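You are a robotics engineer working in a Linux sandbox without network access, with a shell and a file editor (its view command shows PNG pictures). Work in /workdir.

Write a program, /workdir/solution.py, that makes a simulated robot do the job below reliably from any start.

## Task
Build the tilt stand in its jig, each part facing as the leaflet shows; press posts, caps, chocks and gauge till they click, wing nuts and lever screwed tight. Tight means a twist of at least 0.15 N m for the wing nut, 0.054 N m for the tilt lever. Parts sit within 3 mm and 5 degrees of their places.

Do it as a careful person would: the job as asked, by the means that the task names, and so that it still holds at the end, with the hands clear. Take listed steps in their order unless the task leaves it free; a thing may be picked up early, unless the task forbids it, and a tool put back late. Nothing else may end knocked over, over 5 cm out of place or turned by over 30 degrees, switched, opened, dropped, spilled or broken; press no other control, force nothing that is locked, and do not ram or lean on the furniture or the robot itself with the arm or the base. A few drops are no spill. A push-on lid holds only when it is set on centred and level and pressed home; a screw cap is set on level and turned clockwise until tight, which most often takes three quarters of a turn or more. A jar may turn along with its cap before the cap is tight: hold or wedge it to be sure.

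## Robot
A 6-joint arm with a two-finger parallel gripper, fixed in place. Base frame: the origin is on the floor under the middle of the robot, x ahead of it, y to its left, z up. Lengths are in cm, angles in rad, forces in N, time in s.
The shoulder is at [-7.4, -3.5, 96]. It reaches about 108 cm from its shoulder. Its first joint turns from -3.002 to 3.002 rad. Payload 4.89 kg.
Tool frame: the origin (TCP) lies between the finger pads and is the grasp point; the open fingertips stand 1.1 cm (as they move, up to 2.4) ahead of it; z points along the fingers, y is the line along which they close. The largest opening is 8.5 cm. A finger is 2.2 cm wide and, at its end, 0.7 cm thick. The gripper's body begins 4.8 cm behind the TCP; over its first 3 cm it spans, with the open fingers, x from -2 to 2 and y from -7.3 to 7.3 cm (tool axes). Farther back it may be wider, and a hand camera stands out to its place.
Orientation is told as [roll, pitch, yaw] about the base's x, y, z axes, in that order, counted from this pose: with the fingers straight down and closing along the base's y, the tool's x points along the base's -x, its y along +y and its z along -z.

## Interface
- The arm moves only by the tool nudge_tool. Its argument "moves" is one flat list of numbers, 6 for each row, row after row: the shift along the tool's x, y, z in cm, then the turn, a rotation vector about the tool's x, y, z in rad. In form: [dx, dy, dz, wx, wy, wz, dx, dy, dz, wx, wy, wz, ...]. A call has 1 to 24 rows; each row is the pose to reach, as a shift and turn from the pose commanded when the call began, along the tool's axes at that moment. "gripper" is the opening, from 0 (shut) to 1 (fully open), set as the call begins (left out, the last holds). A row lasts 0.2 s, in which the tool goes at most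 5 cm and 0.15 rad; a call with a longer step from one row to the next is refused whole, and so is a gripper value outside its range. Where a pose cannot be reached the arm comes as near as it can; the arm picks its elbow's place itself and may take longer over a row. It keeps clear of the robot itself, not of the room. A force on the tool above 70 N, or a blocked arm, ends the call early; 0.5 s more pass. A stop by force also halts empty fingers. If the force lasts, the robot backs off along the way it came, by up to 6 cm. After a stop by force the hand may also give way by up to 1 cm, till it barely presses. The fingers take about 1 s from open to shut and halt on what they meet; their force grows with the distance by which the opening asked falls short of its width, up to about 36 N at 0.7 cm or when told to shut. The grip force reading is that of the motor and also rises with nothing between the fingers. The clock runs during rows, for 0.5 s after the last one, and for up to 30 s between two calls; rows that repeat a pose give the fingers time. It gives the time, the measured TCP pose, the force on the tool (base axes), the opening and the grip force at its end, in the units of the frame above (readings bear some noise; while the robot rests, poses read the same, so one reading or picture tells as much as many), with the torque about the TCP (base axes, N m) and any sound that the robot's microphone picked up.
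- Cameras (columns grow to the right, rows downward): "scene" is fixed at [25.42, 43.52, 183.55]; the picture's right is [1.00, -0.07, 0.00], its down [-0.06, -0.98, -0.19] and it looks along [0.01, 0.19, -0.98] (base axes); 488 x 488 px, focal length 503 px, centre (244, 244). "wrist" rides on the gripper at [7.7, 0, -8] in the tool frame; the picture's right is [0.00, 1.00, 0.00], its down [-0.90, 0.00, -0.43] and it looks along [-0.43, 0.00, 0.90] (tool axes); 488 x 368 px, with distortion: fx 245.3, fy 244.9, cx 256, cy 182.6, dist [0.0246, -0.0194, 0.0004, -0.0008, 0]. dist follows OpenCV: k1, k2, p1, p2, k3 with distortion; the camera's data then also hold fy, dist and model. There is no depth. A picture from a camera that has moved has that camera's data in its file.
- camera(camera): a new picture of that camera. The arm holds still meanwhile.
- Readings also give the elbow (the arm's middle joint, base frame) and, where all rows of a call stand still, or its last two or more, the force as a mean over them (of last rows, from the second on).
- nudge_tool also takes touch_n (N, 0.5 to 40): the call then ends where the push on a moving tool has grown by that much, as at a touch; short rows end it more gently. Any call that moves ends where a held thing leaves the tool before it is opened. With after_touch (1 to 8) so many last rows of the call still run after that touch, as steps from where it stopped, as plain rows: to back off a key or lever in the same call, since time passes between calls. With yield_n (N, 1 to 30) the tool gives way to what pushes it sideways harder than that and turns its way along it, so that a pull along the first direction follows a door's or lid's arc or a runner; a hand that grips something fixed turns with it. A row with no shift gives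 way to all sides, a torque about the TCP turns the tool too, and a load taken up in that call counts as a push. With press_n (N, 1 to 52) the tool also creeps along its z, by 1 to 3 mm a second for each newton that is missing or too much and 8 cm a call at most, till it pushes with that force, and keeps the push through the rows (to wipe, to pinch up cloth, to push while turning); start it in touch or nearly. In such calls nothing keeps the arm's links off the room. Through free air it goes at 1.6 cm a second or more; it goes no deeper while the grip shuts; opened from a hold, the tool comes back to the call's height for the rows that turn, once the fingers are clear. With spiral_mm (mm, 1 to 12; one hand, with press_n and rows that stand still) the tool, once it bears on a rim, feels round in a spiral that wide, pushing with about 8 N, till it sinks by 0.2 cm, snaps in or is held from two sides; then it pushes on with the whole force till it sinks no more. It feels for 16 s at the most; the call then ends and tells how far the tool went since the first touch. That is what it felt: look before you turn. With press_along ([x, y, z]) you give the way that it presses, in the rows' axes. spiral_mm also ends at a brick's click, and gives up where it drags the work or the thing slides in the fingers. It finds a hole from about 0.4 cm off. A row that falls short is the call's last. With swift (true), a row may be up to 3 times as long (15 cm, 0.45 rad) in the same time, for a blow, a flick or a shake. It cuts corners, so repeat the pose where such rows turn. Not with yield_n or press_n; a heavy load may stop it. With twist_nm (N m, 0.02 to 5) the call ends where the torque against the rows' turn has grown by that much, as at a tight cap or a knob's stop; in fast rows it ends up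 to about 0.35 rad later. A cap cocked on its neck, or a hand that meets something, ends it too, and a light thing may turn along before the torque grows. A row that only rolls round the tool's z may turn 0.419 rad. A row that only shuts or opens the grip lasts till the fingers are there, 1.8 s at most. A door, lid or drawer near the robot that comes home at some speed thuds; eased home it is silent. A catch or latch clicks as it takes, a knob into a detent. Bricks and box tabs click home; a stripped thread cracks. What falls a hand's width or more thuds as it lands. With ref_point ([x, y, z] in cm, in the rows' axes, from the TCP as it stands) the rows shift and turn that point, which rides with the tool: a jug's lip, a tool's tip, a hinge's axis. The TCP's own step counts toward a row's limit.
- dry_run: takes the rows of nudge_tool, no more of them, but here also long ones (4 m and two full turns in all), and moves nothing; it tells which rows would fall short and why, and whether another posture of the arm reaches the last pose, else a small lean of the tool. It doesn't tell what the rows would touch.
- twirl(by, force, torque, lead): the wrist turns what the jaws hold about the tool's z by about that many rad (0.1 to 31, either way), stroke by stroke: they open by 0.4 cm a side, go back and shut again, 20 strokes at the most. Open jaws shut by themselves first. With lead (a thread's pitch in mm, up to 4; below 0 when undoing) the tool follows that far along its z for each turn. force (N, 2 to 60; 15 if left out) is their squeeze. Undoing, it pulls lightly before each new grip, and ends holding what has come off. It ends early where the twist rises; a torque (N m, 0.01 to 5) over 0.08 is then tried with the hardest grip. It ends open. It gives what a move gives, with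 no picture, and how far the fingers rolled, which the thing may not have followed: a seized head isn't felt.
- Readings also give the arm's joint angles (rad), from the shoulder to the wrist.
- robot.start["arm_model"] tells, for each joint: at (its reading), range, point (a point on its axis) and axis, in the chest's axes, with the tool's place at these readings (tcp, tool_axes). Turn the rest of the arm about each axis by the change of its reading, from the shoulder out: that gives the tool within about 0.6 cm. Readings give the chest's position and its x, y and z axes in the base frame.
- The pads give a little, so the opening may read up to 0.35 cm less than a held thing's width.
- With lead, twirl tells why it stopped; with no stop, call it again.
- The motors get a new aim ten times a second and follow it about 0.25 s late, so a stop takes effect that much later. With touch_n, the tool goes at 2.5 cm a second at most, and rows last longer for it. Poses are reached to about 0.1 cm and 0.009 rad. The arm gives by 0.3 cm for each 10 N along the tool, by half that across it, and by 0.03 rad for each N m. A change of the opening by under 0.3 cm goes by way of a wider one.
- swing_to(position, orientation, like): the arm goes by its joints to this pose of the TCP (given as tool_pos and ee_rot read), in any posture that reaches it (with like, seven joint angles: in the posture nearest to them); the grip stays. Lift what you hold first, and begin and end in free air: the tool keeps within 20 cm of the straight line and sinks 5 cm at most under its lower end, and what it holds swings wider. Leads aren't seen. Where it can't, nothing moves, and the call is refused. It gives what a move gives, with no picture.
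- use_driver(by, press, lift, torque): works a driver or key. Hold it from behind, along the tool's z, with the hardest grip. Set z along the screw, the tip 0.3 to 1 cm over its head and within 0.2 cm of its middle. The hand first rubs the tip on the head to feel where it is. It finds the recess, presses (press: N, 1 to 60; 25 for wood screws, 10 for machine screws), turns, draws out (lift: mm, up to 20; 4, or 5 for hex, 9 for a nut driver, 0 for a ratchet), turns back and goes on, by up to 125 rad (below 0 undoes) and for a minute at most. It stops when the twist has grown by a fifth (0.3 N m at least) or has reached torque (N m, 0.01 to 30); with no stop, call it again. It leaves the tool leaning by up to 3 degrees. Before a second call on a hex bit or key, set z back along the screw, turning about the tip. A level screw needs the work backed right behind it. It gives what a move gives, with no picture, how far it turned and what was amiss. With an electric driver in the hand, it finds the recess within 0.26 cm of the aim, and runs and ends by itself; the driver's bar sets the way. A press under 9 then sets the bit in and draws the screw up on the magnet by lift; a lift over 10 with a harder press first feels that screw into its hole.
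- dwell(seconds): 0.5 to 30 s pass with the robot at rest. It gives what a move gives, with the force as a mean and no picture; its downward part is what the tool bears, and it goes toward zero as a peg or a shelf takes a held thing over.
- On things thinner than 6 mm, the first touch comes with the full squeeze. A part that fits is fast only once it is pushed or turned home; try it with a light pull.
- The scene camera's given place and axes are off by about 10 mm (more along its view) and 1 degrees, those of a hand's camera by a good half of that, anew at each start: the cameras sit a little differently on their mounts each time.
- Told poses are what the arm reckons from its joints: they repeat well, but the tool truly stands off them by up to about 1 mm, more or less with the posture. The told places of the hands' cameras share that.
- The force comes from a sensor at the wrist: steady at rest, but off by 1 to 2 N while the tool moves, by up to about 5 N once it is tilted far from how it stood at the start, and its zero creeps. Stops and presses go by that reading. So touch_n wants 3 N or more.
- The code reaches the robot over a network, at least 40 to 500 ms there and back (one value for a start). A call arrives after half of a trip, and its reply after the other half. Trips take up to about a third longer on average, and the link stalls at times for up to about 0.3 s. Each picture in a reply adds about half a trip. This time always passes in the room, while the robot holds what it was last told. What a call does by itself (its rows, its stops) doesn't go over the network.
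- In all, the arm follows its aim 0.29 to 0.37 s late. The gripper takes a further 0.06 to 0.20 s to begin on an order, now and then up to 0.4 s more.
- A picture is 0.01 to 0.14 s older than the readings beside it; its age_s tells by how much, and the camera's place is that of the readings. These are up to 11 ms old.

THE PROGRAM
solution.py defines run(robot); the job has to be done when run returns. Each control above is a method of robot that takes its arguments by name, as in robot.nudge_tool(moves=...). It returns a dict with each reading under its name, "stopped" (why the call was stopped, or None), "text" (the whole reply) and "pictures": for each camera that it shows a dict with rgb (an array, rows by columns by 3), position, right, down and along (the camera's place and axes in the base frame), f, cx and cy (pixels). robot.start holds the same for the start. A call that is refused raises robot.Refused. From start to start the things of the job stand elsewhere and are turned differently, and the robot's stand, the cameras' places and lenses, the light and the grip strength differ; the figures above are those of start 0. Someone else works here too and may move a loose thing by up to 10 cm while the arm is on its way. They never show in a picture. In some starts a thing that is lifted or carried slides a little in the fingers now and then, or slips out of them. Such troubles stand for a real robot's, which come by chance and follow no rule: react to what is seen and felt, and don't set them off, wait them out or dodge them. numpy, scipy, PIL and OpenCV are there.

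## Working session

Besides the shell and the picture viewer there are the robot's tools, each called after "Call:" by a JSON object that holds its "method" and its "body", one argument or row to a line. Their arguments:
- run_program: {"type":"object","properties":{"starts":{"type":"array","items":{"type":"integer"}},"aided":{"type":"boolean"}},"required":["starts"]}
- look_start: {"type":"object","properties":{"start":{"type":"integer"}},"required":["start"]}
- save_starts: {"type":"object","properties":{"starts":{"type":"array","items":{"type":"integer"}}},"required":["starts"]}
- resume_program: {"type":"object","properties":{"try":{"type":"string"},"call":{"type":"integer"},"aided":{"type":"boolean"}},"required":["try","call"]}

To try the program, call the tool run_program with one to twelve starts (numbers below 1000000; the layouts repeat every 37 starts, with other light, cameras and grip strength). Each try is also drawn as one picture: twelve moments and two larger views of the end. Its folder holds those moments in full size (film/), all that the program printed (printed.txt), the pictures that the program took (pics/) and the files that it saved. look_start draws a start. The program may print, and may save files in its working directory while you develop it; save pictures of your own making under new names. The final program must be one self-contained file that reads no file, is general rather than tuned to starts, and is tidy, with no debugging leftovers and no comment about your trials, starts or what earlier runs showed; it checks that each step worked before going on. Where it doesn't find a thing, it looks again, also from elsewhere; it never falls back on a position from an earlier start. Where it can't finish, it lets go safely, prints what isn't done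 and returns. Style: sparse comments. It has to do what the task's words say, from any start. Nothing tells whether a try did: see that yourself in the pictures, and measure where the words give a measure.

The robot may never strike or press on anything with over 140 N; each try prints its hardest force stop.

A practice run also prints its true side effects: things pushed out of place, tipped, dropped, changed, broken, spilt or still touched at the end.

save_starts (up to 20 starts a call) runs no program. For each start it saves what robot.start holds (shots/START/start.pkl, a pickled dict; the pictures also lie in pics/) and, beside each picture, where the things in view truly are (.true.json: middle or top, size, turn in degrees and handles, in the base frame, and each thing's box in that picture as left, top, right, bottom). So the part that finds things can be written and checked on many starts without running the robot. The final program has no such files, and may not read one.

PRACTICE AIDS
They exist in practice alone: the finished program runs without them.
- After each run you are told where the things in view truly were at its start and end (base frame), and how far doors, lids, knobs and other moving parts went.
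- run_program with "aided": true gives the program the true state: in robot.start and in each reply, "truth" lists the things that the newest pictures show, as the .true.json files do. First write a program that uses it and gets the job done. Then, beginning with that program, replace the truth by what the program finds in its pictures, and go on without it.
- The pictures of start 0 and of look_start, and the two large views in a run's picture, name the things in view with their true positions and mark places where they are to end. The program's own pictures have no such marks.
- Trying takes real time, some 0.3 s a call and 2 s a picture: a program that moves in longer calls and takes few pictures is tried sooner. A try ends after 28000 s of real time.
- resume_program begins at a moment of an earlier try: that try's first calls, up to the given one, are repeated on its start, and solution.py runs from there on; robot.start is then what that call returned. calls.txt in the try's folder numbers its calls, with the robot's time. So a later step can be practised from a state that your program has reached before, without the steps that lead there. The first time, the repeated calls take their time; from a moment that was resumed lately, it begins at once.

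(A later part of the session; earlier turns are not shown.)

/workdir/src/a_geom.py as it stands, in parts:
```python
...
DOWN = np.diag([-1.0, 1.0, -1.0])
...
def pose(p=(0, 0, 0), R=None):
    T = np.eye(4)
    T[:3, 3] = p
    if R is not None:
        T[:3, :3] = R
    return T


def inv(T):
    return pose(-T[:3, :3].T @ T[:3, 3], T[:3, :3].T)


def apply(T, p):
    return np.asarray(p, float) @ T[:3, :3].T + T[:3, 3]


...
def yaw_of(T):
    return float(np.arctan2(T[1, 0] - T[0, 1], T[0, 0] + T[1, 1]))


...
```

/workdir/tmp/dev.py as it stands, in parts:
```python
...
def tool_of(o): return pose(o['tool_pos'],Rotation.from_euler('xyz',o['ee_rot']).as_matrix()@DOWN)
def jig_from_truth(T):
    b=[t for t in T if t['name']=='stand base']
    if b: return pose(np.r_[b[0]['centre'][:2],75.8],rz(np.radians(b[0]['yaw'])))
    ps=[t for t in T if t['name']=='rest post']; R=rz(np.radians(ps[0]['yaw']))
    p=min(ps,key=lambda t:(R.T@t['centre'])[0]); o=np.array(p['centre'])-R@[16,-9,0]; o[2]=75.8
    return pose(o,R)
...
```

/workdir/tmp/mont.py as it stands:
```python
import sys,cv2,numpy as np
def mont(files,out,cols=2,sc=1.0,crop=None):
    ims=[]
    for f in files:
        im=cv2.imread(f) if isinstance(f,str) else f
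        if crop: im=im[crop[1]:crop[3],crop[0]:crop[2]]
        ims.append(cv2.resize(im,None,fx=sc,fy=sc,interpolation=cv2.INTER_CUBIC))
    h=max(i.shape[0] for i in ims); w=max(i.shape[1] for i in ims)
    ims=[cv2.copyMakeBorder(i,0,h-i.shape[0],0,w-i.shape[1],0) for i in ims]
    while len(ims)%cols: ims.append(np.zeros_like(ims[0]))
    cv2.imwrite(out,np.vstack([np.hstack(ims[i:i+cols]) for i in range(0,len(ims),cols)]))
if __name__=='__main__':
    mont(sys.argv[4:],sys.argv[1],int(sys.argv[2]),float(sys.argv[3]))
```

```bash
cd /workdir && for s in 19 29; do echo == $s; cut -c1-200 runs/013_start$s/notes.txt | head -70; done; ls runs/013_start19 runs/013_start19/film; cat tmp/dev.py
```

```text
== 19
26 t34 spot [-15.5 1] cap 120 0.9
26 t34 spot [-23.75 20.5] cap 77 0.81
26 t34 spot [-13.75 -10.75] nut 128 0.83
26 t34 spot [-24.5 -15.75] nut 129 0.8
26 t34 spot [34.75 -14.5] lever 111 0.89
28 t56    > stopped in row 12: the force on the tool changed by as much as was asked; the commanded pose now lies on the row's line, as far along as the tool got
28 t56 sound True -0.083 [0.424 0 0.6]
35 t68 inspect upright 403 0.83 9 [-20.039 8.101 3.102] 0.001
35 t68 plan True 1.4 2.6 2.6 value 0.255 slant 0.001 0 G [0 -0 6.218] to [-8.85 0 0.8] 0
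37 t71 last look [0.002 0.058 -0.014 0.004 0.001 0.001] 163 190
44 t82 grip upright 1.4 1.4 -0.034 -0.027 [0.141 0.863 -0.53]
47 t87 feel 0 0 [0 0 0 0 0 0]
47 t87 host [0 -0.003 0.048 0 -0.001 0.001] [358 397]
52 t99    > stopped in row 23: the force on the tool changed by as much as was asked; the commanded pose now lies on the row's line, as far along as the tool got
52 t99 down 0 0.097 2.15 [0.353 0.919 1.3]
55 t102 FITTED left upright [0.004 0.017 0.107 0.003 -0.001 0.002] [153 189]
61 t112 inspect upright 390 0.82 9 [-30.915 15.886 3.102] 0.001
61 t112 plan True 1.4 2.6 2.6 value 0.255 slant 0.001 0 G [0 -0 5.868] to [8.85 0 0.8] 0
63 t118 last look [-0.016 0.022 -0.006 0.001 0.001 -0.001] 164 201
70 t129 grip upright 1.4 1.4 0.022 0.01 [0.7 0.163 0.09]
73 t136 feel 0 0 [0 0 0 0 0 0]
73 t136 host [-0.015 -0.01 0.025 0.001 -0 0.001] [294 316]
78 t148    > stopped in row 23: the force on the tool changed by as much as was asked; the commanded pose now lies on the row's line, as far along as the tool got
78 t148 down 0 0.069 2.15 [-0.424 0.424 0.7]
81 t151 FITTED right upright [-0.035 0.059 0.145 0.005 -0.001 0.001] [167 201]
87 t162 inspect washer 73 0.82 9 [-25.804 -3.778 1.046] 0.008
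87 t162 plan True 1.8 3 3 value -1.912 slant 0.008 0 G [0 0 2.389] to [-8.85 5.2 2.02] 0
89 t171 last look [-0.004 0.001 0.008 -0.001 0.001 -0] 45 51
97 t183 grip washer 1.8 1.68 -0.025 0.06 [0.587 -0.233 0.17]
100 t190 feel 0 0 [0 0 0 0 0 0]
100 t190 host [-0.007 -0.011 0.044 0 0 0.002] [137 149]
105 t198    > stopped in row 7: the force on the tool changed by as much as was asked; the commanded pose now lies on the row's line, as far along as the tool got
105 t198 down 0 0.887 0.93 [0.071 0.212 0.9]
107 t200 feel 0 0 [0 0 0 0 0 0]
107 t200 host [0.002 -0.018 0.046 -0 0 0.002] [135 146]
112 t209 down 1 -0.042 0.93 [0.354 -0.071 0.6]
115 t212 FITTED left washer [0.001 -0.018 0.112 -0.001 0 -0] [43 48]
121 t223 inspect washer 74 0.83 9 [-25.802 -9.972 1.056] 0.014
121 t223 plan True 1.8 3 3 value -2.029 slant 0.014 0 G [0 0 2.389] to [8.85 5.2 2.02] 0
123 t232 last look [-0.014 -0.004 0.01 0.001 0.001 -0] 41 51
130 t243 grip washer 1.8 0 -0.03 0.002 [-0.064 -0.332 5]
131 t245 pick failed -0.03 0.002 [0.042 -0.17 0.45]
138 t256 inspect washer 75 0.84 9 [-25.814 -9.991 1.076] 0.013
138 t256 plan True 1.8 3 3 value -2.021 slant 0.013 0 G [0 0 2.389] to [8.85 5.2 2.02] 0
140 t264 last look [0.002 0.016 0.004 -0 -0.001 -0] 41 51
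150 t279 grip washer 1.8 0.56 -0.023 -0.035 [-2.884 -4.272 5.62]
151 t282 pick failed -0.023 -0.035 [0.983 0.417 -0.11]
158 t291 inspect washer 20 0.47 0
158 t291 spot [-21.75 -18.5] washer 6 0.36
158 t291 spot [-27.25 -10.25] washer 7 0.37
158 t291 spot [-17.75 -18.5] washer 11 0.4
158 t291 spot [-11 2.25] None -99 0
158 t291 spot [-27 -13.5] washer 12 0.52
158 t291 spot [-31.25 -17.75] washer 11 0.4
158 t291 spot [-33.25 -18] washer 8 0.38
164 t302 spot [-11.25 1.5] None -99 0
164 t302 spot [-4 -6.25] None -99 0
164 t302 spot [-20 -17.75] washer 9 0.38
164 t302 spot [-30.25 -13.25] washer 2 0.32
170 t311 spot [-24.5 -13.75] washer 10 0.43
170 t311 spot [-14.25 -13.75] washer 13 0.6
170 t311 spot [-33.5 -13.25] washer 4 0.33
176 t321 spot [-9 -18] washer 5 0.34
176 t321 spot [0.5 -13.25] washer 8 0.44
176 t321 spot [3 -13.25] None -99 0
176 t321 spot [-21 -18] washer 1 0.31
176 t321 spot [-3.75 -13.25] washer 32 0.54
182 t331 spot [15.25 -18.5] None -99 0
182 t331 spot [-3.75 -12.5] washer 18 0.52
182 t331 spot [3.25 -12.5] washer 21 0.51
== 29
26 t32 spot [-16 10.25] cap 87 0.87
26 t32 spot [7.75 12.25] cap 83 0.79
26 t32 spot [-9.5 -12.5] nut 103 0.81
26 t32 spot [-23.75 1.5] nut 115 0.83
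26 t32 spot [34.25 -16] lever 91 0.85
28 t53    > stopped in row 10: the force on the tool changed by as much as was asked; the commanded pose now lies on the row's line, as far along as the tool got
28 t53 sound True 0.112 [0.566 0.141 0.5]
35 t64 inspect upright 382 0.84 9 [-39.551 -11.231 1.303] 0.001
35 t64 plan True 1.4 2.6 2.6 value 0.255 slant 0.001 0 G [0 -0 5.868] to [-8.85 0 0.8] 0
37 t67 last look [0 -0.001 0 0.003 0.002 -0.002] 166 194
45 t78 grip upright 1.4 1.41 0.017 -0.074 [0.212 0.339 -0.76]
48 t85 feel 0 0 [0 0 0 0 0 0]
48 t85 host [0.033 0.006 0.014 -0 -0.001 -0] [351 383]
53 t97    > stopped in row 23: the force on the tool changed by as much as was asked; the commanded pose now lies on the row's line, as far along as the tool got
53 t97 down 0 0.126 2.15 [0 0.283 0.4]
54 t114    > the tool went since the first touch: [0.06, -0.01, 0.0]
54 t114 spiral 0.116 [-0.014 -0.042 6.86]
57 t118 FITTED left upright [0.046 0.062 0.12 0.001 0 0.001] [160 195]
63 t128 inspect upright 297 0.78 9 [-39.065 10.698 -0.901] 1.572
63 t128 plan False 2.8 4 4 value -0.846 slant 0.525 1.047 G [-1.974 0 4.44] to [-30 6.4 0] 0
65 t130 last look [-0.023 0.005 -0.015 -0.001 0.014 0.002] 213 270
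72 t141 grip upright 2.8 2.79 0.025 -0.007 [-0.919 -0.368 -0.2]
76 t150 feel 0 0 [0 0 0 0 0 0]
81 t158    > stopped in row 8: the force on the tool changed by as much as was asked; the commanded pose now lies on the row's line, as far along as the tool got
81 t158 set down 0.029 [-0.919 0.071 0.2]
89 t171 inspect upright 359 0.81 9 [-29.944 7.964 3.103] 0
89 t171 plan True 1.4 2.6 2.6 value 0.255 slant 0 0 G [0 -0 6.218] to [8.85 0 0.8] 0
91 t174 last look [0.007 0.044 -0 0.002 -0.001 0.001] 162 192
97 t184 grip upright 1.4 1.41 -0.008 -0.014 [-0.269 0.113 -0.89]
100 t189 feel 0 0 [0 0 0 0 0 0]
100 t189 host [-0.032 0.016 0.041 0.001 0.001 0.002] [303 331]
105 t201    > stopped in row 23: the force on the tool changed by as much as was asked; the commanded pose now lies on the row's line, as far along as the tool got
105 t201 down 0 0.049 2.15 [-0.141 0.849 0.3]
108 t204 FITTED right upright [-0.068 0.063 0.111 0.003 0 -0] [160 191]
114 t214 inspect washer 71 0.84 9 [-25.78 -3.78 1.079] 0.008
114 t214 plan True 1.8 3 3 value -1.926 slant 0.008 0 G [0 0 2.389] to [-8.85 5.2 2.02] 0
116 t220 last look [0.005 0.018 0.001 0 -0 -0] 39 48
121 t228 grip washer 1.8 0 -0.014 0.006 [-1.244 0.58 1.85]
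122 t230 pick failed -0.014 0.006 [-0.156 0.707 -0.4]
129 t240 inspect washer 71 0.84 9 [-25.781 -9.985 1.077] 0.017
129 t240 plan True 1.8 3 3 value -1.919 slant 0.017 0 G [0 0 2.389] to [-8.85 5.2 2.02] 0
131 t247 last look [0.013 -0.013 0.002 0.001 -0 0] 39 48
138 t258 grip washer 1.8 0.4 -0.064 -0.045 [-2.878 1.676 3.31]
139 t261 pick failed -0.064 -0.045 [-0.417 0.615 -0.89]
146 t271 inspect washer 71 0.84 9 [-25.856 -3.788 1.111] 0.027
146 t271 gone washer [-25.767 -9.998 1.08] 42.345 136.475
146 t271 spot [-21.75 -12.5] washer 1 0.32
146 t271 spot [-26 -12.25] None -99 0
146 t271 spot [-49.75 -15.25] None -99 0
146 t271 spot [-28.5 -3.5] washer -2 0.27
146 t271 spot [-20.75 -17.5] None -99 0
146 t271 spot [0.5 -3.75] None -99 0
146 t271 spot [3 5.75] None -99 0
146 t271 spot [-23 22.25] None -99 0
146 t271 spot [-35.75 19.75] None -99 0
146 t271 spot [-4 -16] None -99 0
146 t271 spot [-32 16.5] None -99 0
146 t271 spot [-32.75 19.5] None -99 0
146 t271 spot [-41.5 23.25] None -99 0
146 t271 spot [-52 19.75] None -99 0
146 t271 spot [-4.25 -6.25] None -99 0
146 t271 spot [-19.5 27.5] None -99 0
146 t271 spot [-33.75 0.75] washer 8 0.4
146 t271 spot [-27.25 21.25] None -99 0
146 t271 spot [-27 18] None -99 0
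146 t271 spot [-28.5 -17.5] None -99 0
146 t271 plan True 1.8 3 3 value -1.902 slant 0.027 0 G [0 0 2.389] to [-8.85 5.2 2.02] 0
148 t279 last look [-0.03 -0.014 0.001 0 0 0] 39 48
157 t293 grip washer 1.8 0 0.014 0.005 [1.287 1.527 3.64]
158 t295 pick failed 0.014 0.005 [-0.113 0.552 -0.77]
runs/013_start19:
calls.txt
film
film.png
log.pkl
notes.txt
pics
printed.txt
solution.py

runs/013_start19/film:
00_0s.png
01_24s.png
02_53s.png
03_78s.png
04_99s.png
05_126s.png
06_158s.png
07_202s.png
08_245s.png
09_311s.png
10_364s.png
11_445s.png
import sys,pickle,glob,json,time
sys.path.insert(0,'/workdir/tmp')
from mont import mont
for f in sorted(glob.glob('/workdir/src/[a-w]_*.py')): exec(compile(open(f).read(),f,'exec'))
np.set_printoptions(precision=3,suppress=True,linewidth=170)
def load_log(run):
    L=pickle.load(open(glob.glob(f'/workdir/runs/{run}*/log.pkl')[0],'rb'))
    return [(t[4:],o) for t,o in L if t.startswith('cam:')],L
def overlay(view,items,centre=None,r=50,size=440,gamma=0.7,flip=True):
    if centre is None: x0,y0,w,h=0,0,view.w,view.h
    else:
        c=view.pixel(np.array(centre,float)); x0,y0,w,h=int(c[0])-r,int(c[1])-r,2*r,2*r
    k=size/w
    M=np.array([[k,0,-(x0-0.5)*k-0.5],[0,k,-(y0-0.5)*k-0.5]])
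    im=cv2.warpAffine((255*(view.img[...,::-1]/255.)**gamma).astype(np.uint8),M,(size,int(h*k)),flags=cv2.INTER_CUBIC)
    for it in items:
        e=Edges(view,it[0],it[1],0,others=it[2] if len(it)>2 else ())
        for q,o in zip(e.uv,e.outline):
            q=M@np.r_[q,1]; cv2.circle(im,(int(q[0]*16),int(q[1]*16)),14,(0,255,0) if o else (255,255,0),-1,cv2.LINE_AA,4)
    return im[::-1,::-1].copy() if flip else im
def tool_of(o): return pose(o['tool_pos'],Rotation.from_euler('xyz',o['ee_rot']).as_matrix()@DOWN)
def jig_from_truth(T):
    b=[t for t in T if t['name']=='stand base']
    if b: return pose(np.r_[b[0]['centre'][:2],75.8],rz(np.radians(b[0]['yaw'])))
    ps=[t for t in T if t['name']=='rest post']; R=rz(np.radians(ps[0]['yaw']))
    p=min(ps,key=lambda t:(R.T@t['centre'])[0]); o=np.array(p['centre'])-R@[16,-9,0]; o[2]=75.8
    return pose(o,R)
def wview(o,J):
    v=View(o['pictures']['wrist'],J); v.tool=inv(J)@tool_of(o['_last']); v.opening=o['_last']['opening']; return v
def calibrated(r):
    C,L=load_log(r); st=L[0][1]; v=View(st['pictures']['scene'])
    sc,J=spot_board([v],[v.eye+v.T[:3,2]*d for d in range(80,141,4)],np.arange(0,2*PI,PI/45),36)
    V=[wview(o,J) for t,o in C if t=='survey']; lens=Lens()
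    for v in V: v.hide_fingers(v.tool,20)
    sc2,D0=spot_board(V,[EZ*z for z in np.arange(-8,8.1,0.7)],np.arange(-0.1,0.11,0.02),7)
    D,f=lens.calibrate(V,D0); J=level(J@D); lens.offset=level(D)[:3,:3].T@lens.offset
    E=inv(jig_from_truth(st['truth']))@J
    print(r,round(sc2,2),untwist(inv(D0)@D)[:3],untwist(E),round(f,2),lens.shift,round(lens.zoom,4),'slack',lens.slacks.std(0)*[1,1,1,1e3,1e3,1e3])
    out=[]
    for t,o in C:
        if 'wrist' in o['pictures']: v=wview(o,J); lens.place(v); v.hide_fingers(v.tool); v.tag=t; out.append(v)
    return J,lens,out,C,L
def truth_list(L,J):
    seen={}
    for _,o in L:
        for t in o.get('truth',[]):
            c=apply(inv(J),t['centre']); n=t['name'].split()[-1]
            if n in SHAPES and not any(k==n and norm(c-d)<1 for k,d,_ in seen.values()): seen[len(seen)]=(n,c,t.get('tilt',0))
    return list(seen.values())
def compare(b,tr):
    out=[]
    for n,c,tl in tr:
        P=[p for p in b.parts if p.kind==n and p.T is not None and norm(p.centre-c)<2]
        if not P: out.append(f"MISS {n}{c.round(1)}t{tl} sus{min([norm((s-c)[:2]) for s in b.suspects]+[99]):.1f}"); continue
        p=P[0]; t=min((abs(np.degrees(np.arccos(np.clip((p.T[:3,:3]@R)[2,2],-1,1)))-tl) for R in LOOKALIKE[n]))
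        if norm(p.centre-c)>0.3 or t>6: out.append(f"{n} d{norm(p.centre-c):.2f} dt{t:.0f}")
    out+=[f"FALSE {p.kind}{p.centre.round(1)}" for p in b.parts if p.T is not None and not any(n==p.kind and norm(p.centre-c)<2 for n,c,_ in tr)]
    return out
class Replay:
    class Refused(Exception): pass
    def __init__(s,run):
        s.L=pickle.load(open(glob.glob(f'/workdir/runs/{run}/log.pkl')[0],'rb')); s.start=s.L[0][1]; s.i=1
    def __getattr__(s,name):
        def f(**kw):
            t,o=s.L[s.i]; s.i+=1
            assert (name=='camera')==t.startswith('cam:'),(name,t,s.i)
            return o
        return f
import os
def surveyed(run,fresh=False):
    R=Replay(run); f=f'/workdir/tmp/cal_{run}.pkl'; e=Eyes(R)
    if fresh or not os.path.exists(f):
        e.find_jig(); pickle.dump((e.arm.frame,e.lens.__dict__,e.bench.leaflet),open(f,'wb'))
    else:
        J,e.lens.__dict__,e.bench.leaflet=pickle.load(open(f,'rb')); e.arm.reframe(J)
    V=[]
    for t,o in R.L:
        if t.startswith('cam:') and 'wrist' in o['pictures']:
            v=wview(o,e.arm.frame); e.lens.place(v,e.lens.slacks[len(V)] if len(V)<len(e.lens.slacks) else np.zeros(6)); v.hide_fingers(v.tool); v.tag=t[4:]; v.n=o['_n']; V.append(v)
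    return e,V,R.L
RUNS=['012_start%d'%s for s in (2,4,7,8,14,18,19,20,23,26,29,32)]
```

View /workdir/start0/pics/000_scene.png

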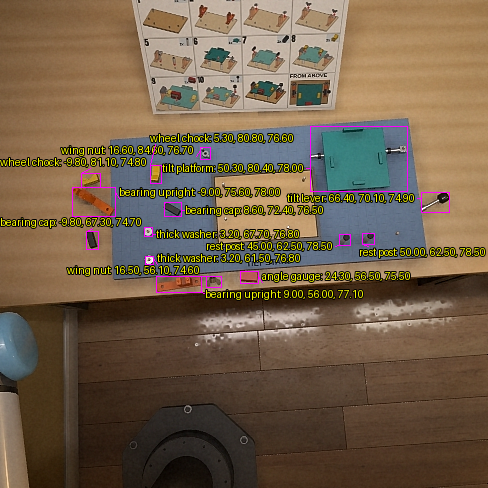

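```bash
cd /workdir && grep -n "" runs/013_start14/notes.txt | cut -c1-170 | sed -n '55,125p'; sed -n '255,275p' runs/013_start14/calls.txt | cut -c1-200
```

```text
55:170 t313 stroke 4 False 2.943 0.005 0.39 [-0.201 -0.9 0.3] [0.08 0.01 0.04]
56:173 t320    > stopped in row 3: the torque grew by the amount asked; the commanded pose is now the measured one
57:173 t320 stroke 5 True -2.782 -0.005 0.39 [-0.3 -0.1 0.1] [0.02 -0.02 -0.11]
58:174 t322 tighten -2.725 [-0.7 0.201 0.4] [0.01 -0.11 0.12]
59:175 t323 tighten -2.656 [0.501 0.399 0.4] [0.02 0.06 0.12]
60:176 t325 tighten -2.589 [-0.3 0.2 0.2] [-0.01 -0.07 0.19]
61:177 t326 tighten -2.522 [-0.399 0.401 0.3] [-0 -0.07 0.19]
62:178 t328 tighten -2.453 [0.3 0.3 0.9] [0.04 0.01 0.26]
63:181 t330 FITTED left wing nut [0.076 -0.018 0.099 0.001 0.004 0.01] [68 85]
64:187 t338 inspect nut 124 0.81 9 [-36.487 9.649 -0.851] 0
65:187 t338 plan True 0.4 1.6 1.6 value -0.041 slant 0 0 G [-0 0 3.859] to [8.85 5.2 1.87] 0
66:189 t341 last look [0.028 -0.011 0.003 0 0 -0.004] 75 84
67:194 t348 grip nut 0.4 0.39 0.015 -0.022 [0.02 0.04 -0.05]
68:198 t358 feel 0 0 [0 0 0 0 0 0]
69:198 t358 host [0.028 -0.006 0.081 -0 0 -0.001] [266 312]
70:203 t365    > stopped in row 11: the force on the tool changed by as much as was asked; the commanded pose now lies on the row's line, as far along as the tool got
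71:203 t365 down 0 0.644 1.08 [-0 -0 0.4]
72:204 t370 started 0.554 [-1.1 -0.098 3.9] [-0.06 -0.15 0.02]
73:207 t382 stroke 0 False 2.948 0.274 0.39 [-0.001 -0.7 0.4] [0.09 -0.02 0.05]
74:210 t393 stroke 1 False 2.949 0.184 0.39 [-0.4 -0.299 0.3] [0.03 -0.08 0.05]
75:213 t405 stroke 2 False 2.947 0.114 0.39 [0.599 -0.701 0.4] [0.07 0.02 0.03]
76:216 t417 stroke 3 False 2.944 0.024 0.39 [0.5 -0.201 0.1] [-0.01 0.01 0.03]
77:219 t429 stroke 4 False 2.943 -0.036 0.39 [0.099 -0.9 0.6] [0.08 0.01 0.03]
78:222 t436    > stopped in row 3: the torque grew by the amount asked; the commanded pose is now the measured one
79:222 t436 stroke 5 True -2.793 -0.045 0.39 [-0.5 0.001 0.4] [0.06 -0.03 -0.11]
80:223 t438 tighten -2.742 [-0.001 -0.6 -0.3] [0.06 -0.02 0.11]
81:224 t440 tighten -2.674 [0.099 -0.6 0.3] [0.05 -0.03 0.16]
82:225 t441 tighten -2.607 [-0.2 0 -0] [-0.03 -0.06 0.15]
83:226 t443 tighten -2.537 [0.3 -0.2 0.1] [-0.03 0 0.19]
84:227 t444 tighten -2.468 [0.2 -0.2 0.2] [0.02 -0 0.24]
85:230 t447 FITTED right wing nut [-0.006 -0.004 0.166 0.002 0.001 0.004] [70 85]
86:236 t454 inspect post 65 0.75 0.864 [16.008 -8.975 2.689] 0
87:236 t454 plan True 1.29 2.49 2.49 value -0.115 slant 0 0 G [0 0 5.299] to [-4.53 -5.2 0.8] 0
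88:238 t457 last look [0.041 0.045 -0.01 -0.002 0.002 0.002] 45 56
89:246 t468 grip post 1.29 1.29 -0.063 -0.006 [0.31 0.109 -0.45]
90:250 t476 feel 0 0 [0 0 0 0 0 0]
91:250 t476 host [0.016 0.066 0.021 -0 -0.001 -0.004] [286 322]
92:255 t484    > heard: snap | stopped in row 13: the force on the tool changed by as much as was asked; the commanded pose now lies on the row's line, as far along as th
93:255 t484 down 0 0.057 0.97 [0.1 0.2 0.7]
94:256 t486 press 15 0.058 [-1.299 -5.618 13.02] 0
95:257 t488 press 30 0.027 [-2.895 -8.895 26.67] 0
96:258 t489 press 45 -1.123 [-1.649 -5.707 33.25] 0
97:259 t491    > heard: pop
98:260 t491 feel 0 0 [0 0 0 0 0 0]
99:260 t491 host [-0.013 -0.021 0.028 -0.001 -0.001 -0.001] [223 235]
100:265 t499 down 1 -0.18 0.97 [1.001 0.798 1.5]
101:266 t501    > heard: snap
102:266 t501 press 15 -1.111 [1.693 2.057 5.37] 1
103:269 t504 FITTED left post [0.019 0.031 0.012 0.001 0 0.001] [50 63]
104:270 t506    > heard: thud, thud, thud
105:275 t512 inspect post 5 0.33 0
106:275 t512 spot [22.5 -10] post 24 0.46
107:275 t512 spot [22.5 -6.75] post 31 0.5
108:275 t512 spot [29 1] post 60 0.64
109:281 t524 inspect post 3 0.33 0
110:281 t524 gone platform [21.321 8.888 2.272] 86.307 1122.602
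111:281 t524 spot [22 -3.5] post 35 0.48
112:281 t524 spot [21 5] post 39 0.5
113:281 t524 spot [9.75 16.5] None -99 0
114:281 t524 spot [22.5 -9.75] None -99 0
115:281 t524 spot [7 18.75] None -99 0
116:281 t524 spot [38.75 -12] None -99 0
117:281 t524 spot [36.75 -16.5] None -99 0
118:281 t524 spot [18 -7.75] None -99 0
119:281 t524 spot [14 4.75] post 38 0.62
120:287 t540 inspect post 31 0.5 0
121:287 t540 spot [11.25 17] None -99 0
122:287 t540 spot [18.75 2.5] post 38 0.51
123:287 t540 spot [-2 2.5] None -99 0
124:287 t540 spot [14 4.75] post 28 0.49
125:287 t540 spot [20.75 5.25] post 14 0.38
255 484.1 s nudge_tool
256 485.8 s nudge_tool
257 487.5 s nudge_tool
258 489.3 s nudge_tool
259 490.8 s nudge_tool
260 490.9 s camera
261 492.4 s nudge_tool
262 493.6 s nudge_tool
263 494.7 s nudge_tool
264 496.0 s nudge_tool
265 499.3 s nudge_tool
266 501.0 s nudge_tool
267 502.6 s nudge_tool
268 503.9 s nudge_tool
269 503.9 s camera
270 506.5 s nudge_tool
271 506.6 s camera
272 509.2 s nudge_tool
273 509.3 s camera
274 512.1 s nudge_tool
275 512.1 s camera
```

```bash
cd /workdir && cat > tmp/t.py <<'E'
exec(open('/workdir/tmp/dev.py').read())
L=pickle.load(open('/workdir/runs/013_start14/log.pkl','rb'))
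J=jig_from_truth(L[0][1]['truth'])
ims=[]
for t,o in L[1:]:
    if 264<=o['_n']<=275:
        if t.startswith('cam'):
            ims.append(o['pictures']['wrist']['rgb'][::-1,::-1,::-1].copy())
            print(o['_n'],[(x['name'],apply(inv(J),x['centre']).round(1).tolist(),x.get('yaw')) for x in o.get('truth',[])][:6])
        else:
            T=inv(J)@tool_of(o); print(o['_n'],T[:3,3],yaw_of(T@pose(R=DOWN)),o['opening'],o['force'],o['joint angles'],{k:(v if k!='moves' else len(v)//6) for k,v in o['_kw'].items()})
            if o['_n']==270: print(np.array(o['_kw']['moves']).reshape(-1,6)); print(o['text'])
cv2.imwrite('tmp/a.png',np.vstack([np.hstack(ims[:2]),np.hstack(ims[2:4])]))
E
python3 tmp/t.py; cat runs/013_start14/printed.txt | tail -20 | cut -c1-600
```

```text
264 [-4.59 -5.14  7.52] 1.0499939999874999 1.29 [0.2, 0.1, -0.2] [0.981, 0.709, 0.0, 1.422, 2.133, 1.574, -0.07] {'moves': 2}
265 [-4.58 -5.11  6.04] 1.0499899999658335 1.29 [1.0, 0.8, 1.5] [0.981, 0.728, 0.0, 1.431, 2.164, 1.574, -0.068] {'moves': 13, 'touch_n': 4}
266 [-4.51 -4.99  5.11] 1.051 1.29 [2.7, 1.3, 10.9] [0.979, 0.74, 0.0, 1.44, 2.192, 1.569, -0.07] {'moves': 5, 'press_n': 15, 'press_along': [0.0029999955019576483, 0.003999971332996293, 0.9999875000500371]}
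267 [-4.52 -5.    5.11] 1.051 2.55 [-0.4, -0.4, -0.1] [0.979, 0.738, 0.0, 1.442, 2.192, 1.569, -0.07] {'moves': 1, 'gripper': 0.29294117647058826}
268 [-4.66 -5.06  8.03] 1.0509999999999997 2.55 [-0.2, 0.2, -1.1] [0.981, 0.703, 0.0, 1.415, 2.119, 1.571, -0.07] {'moves': 3}
269 [('bearing upright', [-8.9, 1.5, 4.0], 0.0), ('thick washer', [8.7, 5.2, 1.8], 174.0), ('bearing upright', [8.7, 1.5, 4.0], 0.0), ('thick washer', [-8.9, 5.2, 1.8], -8.0), ('tilt platform', [21.3, 8.9, 2.2], 0.0), ('wing nut', [8.8, 5.1, 2.9], -166.0)]
270 [22.05 -9.21 12.01] 2.956052011737828 8.48 [-0.7, -0.1, 0.0] [0.674, 0.946, 0.0, 0.845, 1.754, 1.532, -2.283] {'moves': 9, 'swift': True, 'gripper': 1.0}
[[ -1.382  -3.588  -0.574  -0.007   0.002  -0.266]
 [ -2.764  -7.176  -1.149  -0.015   0.002  -0.534]
 [ -4.146 -10.764  -1.723  -0.022  -0.001  -0.805]
 [ -5.528 -14.352  -2.297  -0.03   -0.005  -1.077]
 [ -6.909 -17.94   -2.871  -0.037  -0.012  -1.352]
 [ -8.291 -21.527  -3.446  -0.044  -0.021  -1.629]
 [ -9.673 -25.115  -4.02   -0.05   -0.032  -1.908]
 [ -9.673 -25.115  -4.02   -0.05   -0.032  -1.908]
 [ -9.673 -25.115  -4.02   -0.05   -0.032  -1.908]]
clock: 506.5
tool_pos: [61.05, 62.29, 87.81]
ee_rot: [0.002, -0.052, 2.956]
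force: [-0.7, -0.1, 0.0]
mean force: [-0.27, -0.24, 0.08]
torque: [0.01, -0.1, 0.0]
opening: 8.48
gripper_force: 0.1
joint angles: [0.674, 0.946, 0.0, 0.845, 1.754, 1.532, -2.283]
elbow: [32.5, 22.11, 120.92]
joints allow a turn about the tool's z of: [5.236, -0.698]
chest position: [-0.01, -0.01, 96.01]
chest axes: [[1.0, -0.0001, 0.0], [0.0001, 1.0, 0.0], [0.0, 0.0, 1.0]]
heard: thud, thud, thud
271 [('bearing upright', [2.0, -2.9, 4.0], 7.0), ('thick washer', [19.0, 2.6, 1.8], -180.0), ('bearing upright', [19.5, -1.0, 4.0], 6.0), ('thick washer', [1.6, 0.7, 1.8], -2.0), ('tilt platform', [31.1, 7.6, 2.2], 6.0), ('wing nut', [19.1, 2.6, 2.9], -159.0)]
272 [20.13 -9.74 12.07] 0.8660520117378281 8.48 [-0.2, 0.5, -0.2] [0.693, 0.852, 0.0, 1.044, 1.946, 1.56, -0.173] {'moves': 9, 'swift': True, 'gripper': 1.0}
273 [('bearing upright', [2.0, -2.9, 4.0], 7.0), ('thick washer', [19.0, 2.6, 1.8], -180.0), ('bearing upright', [19.5, -1.0, 4.0], 6.0), ('thick washer', [1.6, 0.7, 1.8], -2.0), ('tilt platform', [31.1, 7.6, 2.2], 6.0), ('wing nut', [19.1, 2.6, 2.9], -159.0)]
274 [20.54 -7.88 12.11] -1.245 8.48 [-0.6, -0.1, -0.6] [0.723, 0.946, 0.0, 0.845, 1.77, 1.618, 1.967] {'moves': 10, 'swift': True, 'gripper': 1.0}
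275 [('bearing upright', [2.0, -2.9, 4.0], 7.0), ('thick washer', [19.0, 2.6, 1.8], -180.0), ('bearing upright', [19.5, -1.0, 4.0], 6.0), ('thick washer', [1.6, 0.7, 1.8], -2.0), ('tilt platform', [31.1, 7.6, 2.2], 6.0), ('wing nut', [19.1, 2.6, 2.9], -159.0)]
Stopped: insertion failed. Not done: right post, platform, left cap, right cap, left chock, right chock, gauge, lever
cpu 126 real 1531
```

View /workdir/tmp/a.png

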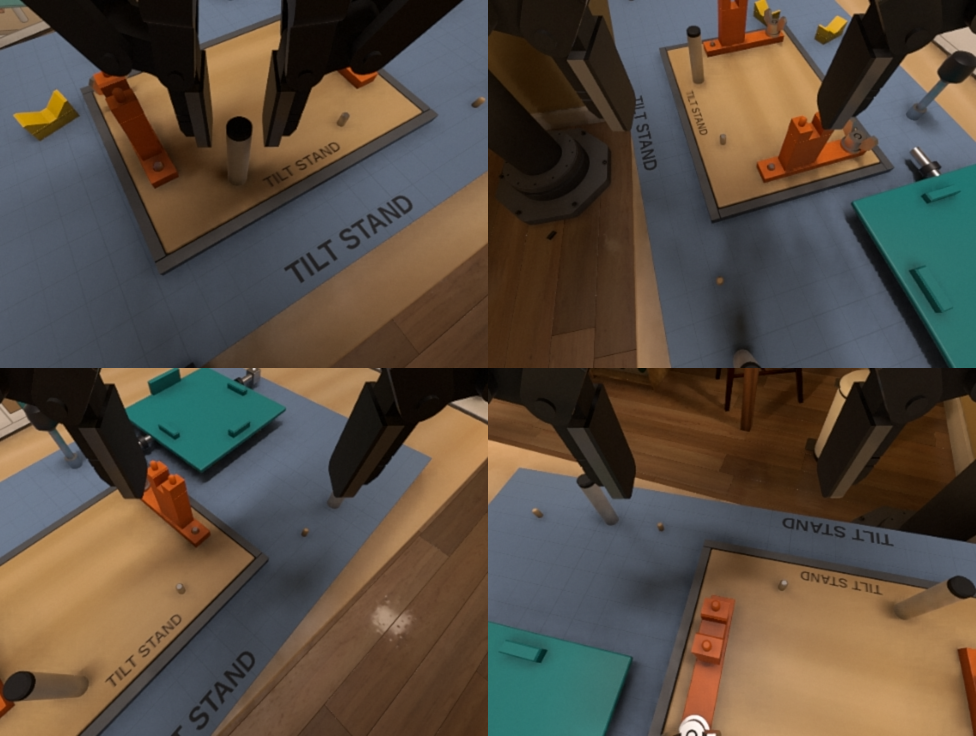

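```bash
cd /workdir && cat > tmp/t.py <<'E'
exec(open('/workdir/tmp/dev.py').read())
for s in (11,14,19,29):
    L=pickle.load(open(f'/workdir/runs/013_start{s}/log.pkl','rb'))
    J=jig_from_truth(L[0][1]['truth'])
    seen={}
    for t,o in L:
        if o.get('_n',0)>250: break
        for x in o.get('truth',[]):
            c=apply(inv(J),x['centre']).round(1)
            seen.setdefault(x['name'],set()).add((round(x['centre'][2]-75.8,2),x['size'][2] if 'size' in x else 0))
    print(s,{k.split()[-1]:sorted(v)[:7] for k,v in seen.items()})
print([x for x in L[0][1]['truth'] if 'base' in x['name'] or 'washer' in x['name']])
L=pickle.load(open(f'/workdir/runs/013_start19/log.pkl','rb'));J=jig_from_truth(L[0][1]['truth'])
for t,o in L[1:]:
    if o['_n'] in (27,28,29,95,96,97,98,128,129,130,131,149,150):
        T=inv(J)@tool_of(o); print(o['_n'],T[:3,3],o['opening'],o['gripper_force'],o['force'],{k:(v if k!='moves' else len(v)//6) for k,v in o['_kw'].items()})
L=pickle.load(open(f'/workdir/runs/013_start29/log.pkl','rb'));J=jig_from_truth(L[0][1]['truth'])
for t,o in L[1:]:
    if o['_n'] in (27,28,29,120,121,137,138,156,157):
        T=inv(J)@tool_of(o); print(o['_n'],T[:3,3],o['opening'],o['gripper_force'],o['force'],{k:(v if k!='moves' else len(v)//6) for k,v in o['_kw'].items()})
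E
python3 tmp/t.py
```

```text
11 {'upright': [(1.3, 6.2), (3.1, 6.2), (3.8, 6.2), (4.0, 6.2), (5.6, 6.2), (6.3, 6.2), (6.4, 6.2)], 'washer': [(1.0, 0.3), (1.1, 0.3), (1.8, 0.3), (1.9, 0.3), (2.2, 0.3), (3.0, 0.3), (3.2, 0.3)], 'platform': [(2.2, 3.0)], 'nut': [(0.9, 1.9), (1.0, 1.9), (2.9, 1.9), (3.0, 1.9), (3.1, 1.9), (3.2, 1.9), (3.3, 1.9)], 'post': [(2.7, 5.4), (4.9, 5.4), (5.1, 5.4), (5.2, 5.4)], 'cap': [(-1.1, 1.4), (0.7, 1.4)], 'chock': [(-1.0, 1.7), (0.8, 1.7)], 'gauge': [(1.5, 3.0)], 'lever': [(3.4, 6.8)], 'base': [(1.5, 3.0)], 'leaflet': [(11.5, 26.5)], 'board': [(0.0, 3.6)]}
14 {'upright': [(3.1, 6.2), (4.0, 6.2), (5.6, 6.2), (6.3, 6.2), (6.4, 6.2), (6.7, 6.2), (6.9, 6.2)], 'washer': [(1.0, 0.3), (1.1, 0.3), (1.8, 0.3), (2.2, 0.3), (3.4, 0.3), (3.5, 0.3), (3.6, 0.3)], 'platform': [(2.2, 3.0)], 'nut': [(-0.9, 1.9), (-0.8, 1.9), (1.7, 1.9), (2.9, 1.9), (3.0, 1.9), (3.1, 1.9), (3.2, 1.9)], 'post': [(2.7, 5.4), (5.1, 5.4), (5.2, 5.4)], 'cap': [(-0.2, 1.4), (-0.1, 1.4), (0.7, 1.4)], 'chock': [(0.8, 1.7)], 'gauge': [(-0.3, 3.0)], 'lever': [(3.4, 6.8)], 'base': [(1.5, 3.0)], 'leaflet': [(11.5, 26.5)], 'board': [(0.0, 3.6)]}
19 {'upright': [(3.1, 6.2), (4.0, 6.2), (5.6, 6.2), (6.3, 6.2), (6.4, 6.2), (6.8, 6.2)], 'washer': [(0.8, 0.3), (1.0, 0.3), (1.1, 0.3), (1.6, 0.3), (1.8, 0.3), (2.2, 0.3), (3.1, 0.3)], 'platform': [(2.2, 3.0)], 'nut': [(-0.9, 1.9), (0.9, 1.9)], 'post': [(2.7, 5.4)], 'cap': [(-0.1, 1.4), (0.7, 1.4)], 'chock': [(-1.0, 1.7), (0.8, 1.7)], 'gauge': [(1.5, 3.0)], 'lever': [(1.6, 6.8)], 'base': [(1.5, 3.0)], 'board': [(0.0, 3.6)]}
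29 {'upright': [(-1.0, 6.2), (1.3, 6.2), (1.5, 6.2), (3.1, 6.2), (3.8, 6.2), (3.9, 6.2), (4.0, 6.2)], 'washer': [(0.1, 0.3), (0.8, 0.3), (1.0, 0.3)], 'platform': [(2.2, 3.0)], 'nut': [(0.9, 1.9)], 'post': [(2.7, 5.4)], 'cap': [(0.7, 1.4)], 'chock': [(-1.0, 1.7), (0.8, 1.7)], 'gauge': [(1.5, 3.0)], 'lever': [(1.6, 6.8)], 'base': [(1.5, 3.0)], 'board': [(0.0, 3.6)]}
[{'name': 'thick washer', 'centre': [38.7, 48.3, 76.8], 'size': [1.8, 1.8, 0.3], 'yaw': -45.0, 'tilt': 0, 'foot_top_z': [76.7, 77.0]}, {'name': 'thick washer', 'centre': [43.1, 52.7, 76.8], 'size': [1.8, 1.8, 0.3], 'yaw': -45.0, 'tilt': 0, 'foot_top_z': [76.7, 77.0]}, {'name': 'stand base', 'centre': [64.0, 37.1, 77.3], 'size': [21.4, 15.0, 3.0], 'yaw': -45.0, 'tilt': 0, 'foot_top_z': [75.8, 78.8]}]
27 [0.097 0.171 4.16 ] 0.0 19.6 [-0.1, 0.3, -0.3] {'moves': 7, 'swift': True, 'gripper': 0.0}
28 [0.104 0.207 3.3  ] 0.0 19.3 [0.3, -0.3, 0.6] {'moves': 13, 'touch_n': 3}
29 [-0.023 -0.062  5.38 ] 0.0 19.5 [0.3, -0.2, -0.5] {'moves': 1}
95 [-25.825  -3.789   3.42 ] 3.08 0.0 [0.4, 0.8, 0.0] {'moves': 2}
96 [-25.854  -3.774   3.29 ] 3.08 0.0 [0.5, -0.3, 0.4] {'moves': 2}
97 [-25.847  -3.767   3.29 ] 1.68 23.9 [0.3, -0.5, 0.3] {'moves': 1, 'gripper': 0.0}
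98 [-25.825  -3.789   5.8  ] 1.68 24.3 [0.2, 0.0, -1.0] {'moves': 3}
128 [-25.811  -9.926   3.35 ] 3.0 0.1 [0.5, 0.7, 0.2] {'moves': 2}
129 [-25.811  -9.926   3.36 ] 3.0 0.0 [-0.1, 0.1, 0.2] {'moves': 2}
130 [-25.847  -9.948   3.69 ] 0.0 13.9 [-0.7, -1.1, 7.8] {'moves': 1, 'gripper': 0.0}
131 [-25.847  -9.948   3.69 ] 3.0 0.1 [-0.2, -0.2, 0.4] {'moves': 1, 'gripper': 0.35294117647058826}
149 [-25.755  -9.912   3.41 ] 3.05 0.1 [0.9, 0.5, 0.0] {'moves': 2}
150 [-26.002 -10.245   3.73 ] 0.56 22.3 [-14.8, -3.3, 16.6] {'moves': 1, 'gripper': 0.0}
27 [0.  0.  3.9] 0.0 21.9 [0.0, 0.7, -0.6] {'moves': 7, 'swift': True, 'gripper': 0.0}
28 [-0.    -0.042  3.33 ] 0.0 21.7 [0.5, -0.3, 0.5] {'moves': 13, 'touch_n': 3}
29 [-0.007 -0.035  5.15 ] 0.0 22.4 [0.7, 0.2, -0.5] {'moves': 1}
120 [-25.809  -3.818   3.4  ] 3.0 0.1 [0.2, 0.8, -0.9] {'moves': 2}
121 [-25.838  -3.776   3.72 ] 0.0 16.6 [-0.5, 0.6, 6.6] {'moves': 1, 'gripper': 0.0}
137 [-25.746  -9.991   3.45 ] 3.0 0.1 [-0.1, 0.4, -1.0] {'moves': 2}
138 [-25.937  -9.843   3.78 ] 0.4 23.1 [-1.7, 5.9, 5.4] {'moves': 1, 'gripper': 0.0}
156 [-25.824  -3.762   3.43 ] 3.04 0.1 [0.3, 0.3, -0.8] {'moves': 2}
157 [-25.767  -3.705   3.71 ] 0.0 17.1 [1.0, -0.3, 5.8] {'moves': 1, 'gripper': 0.0}
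```

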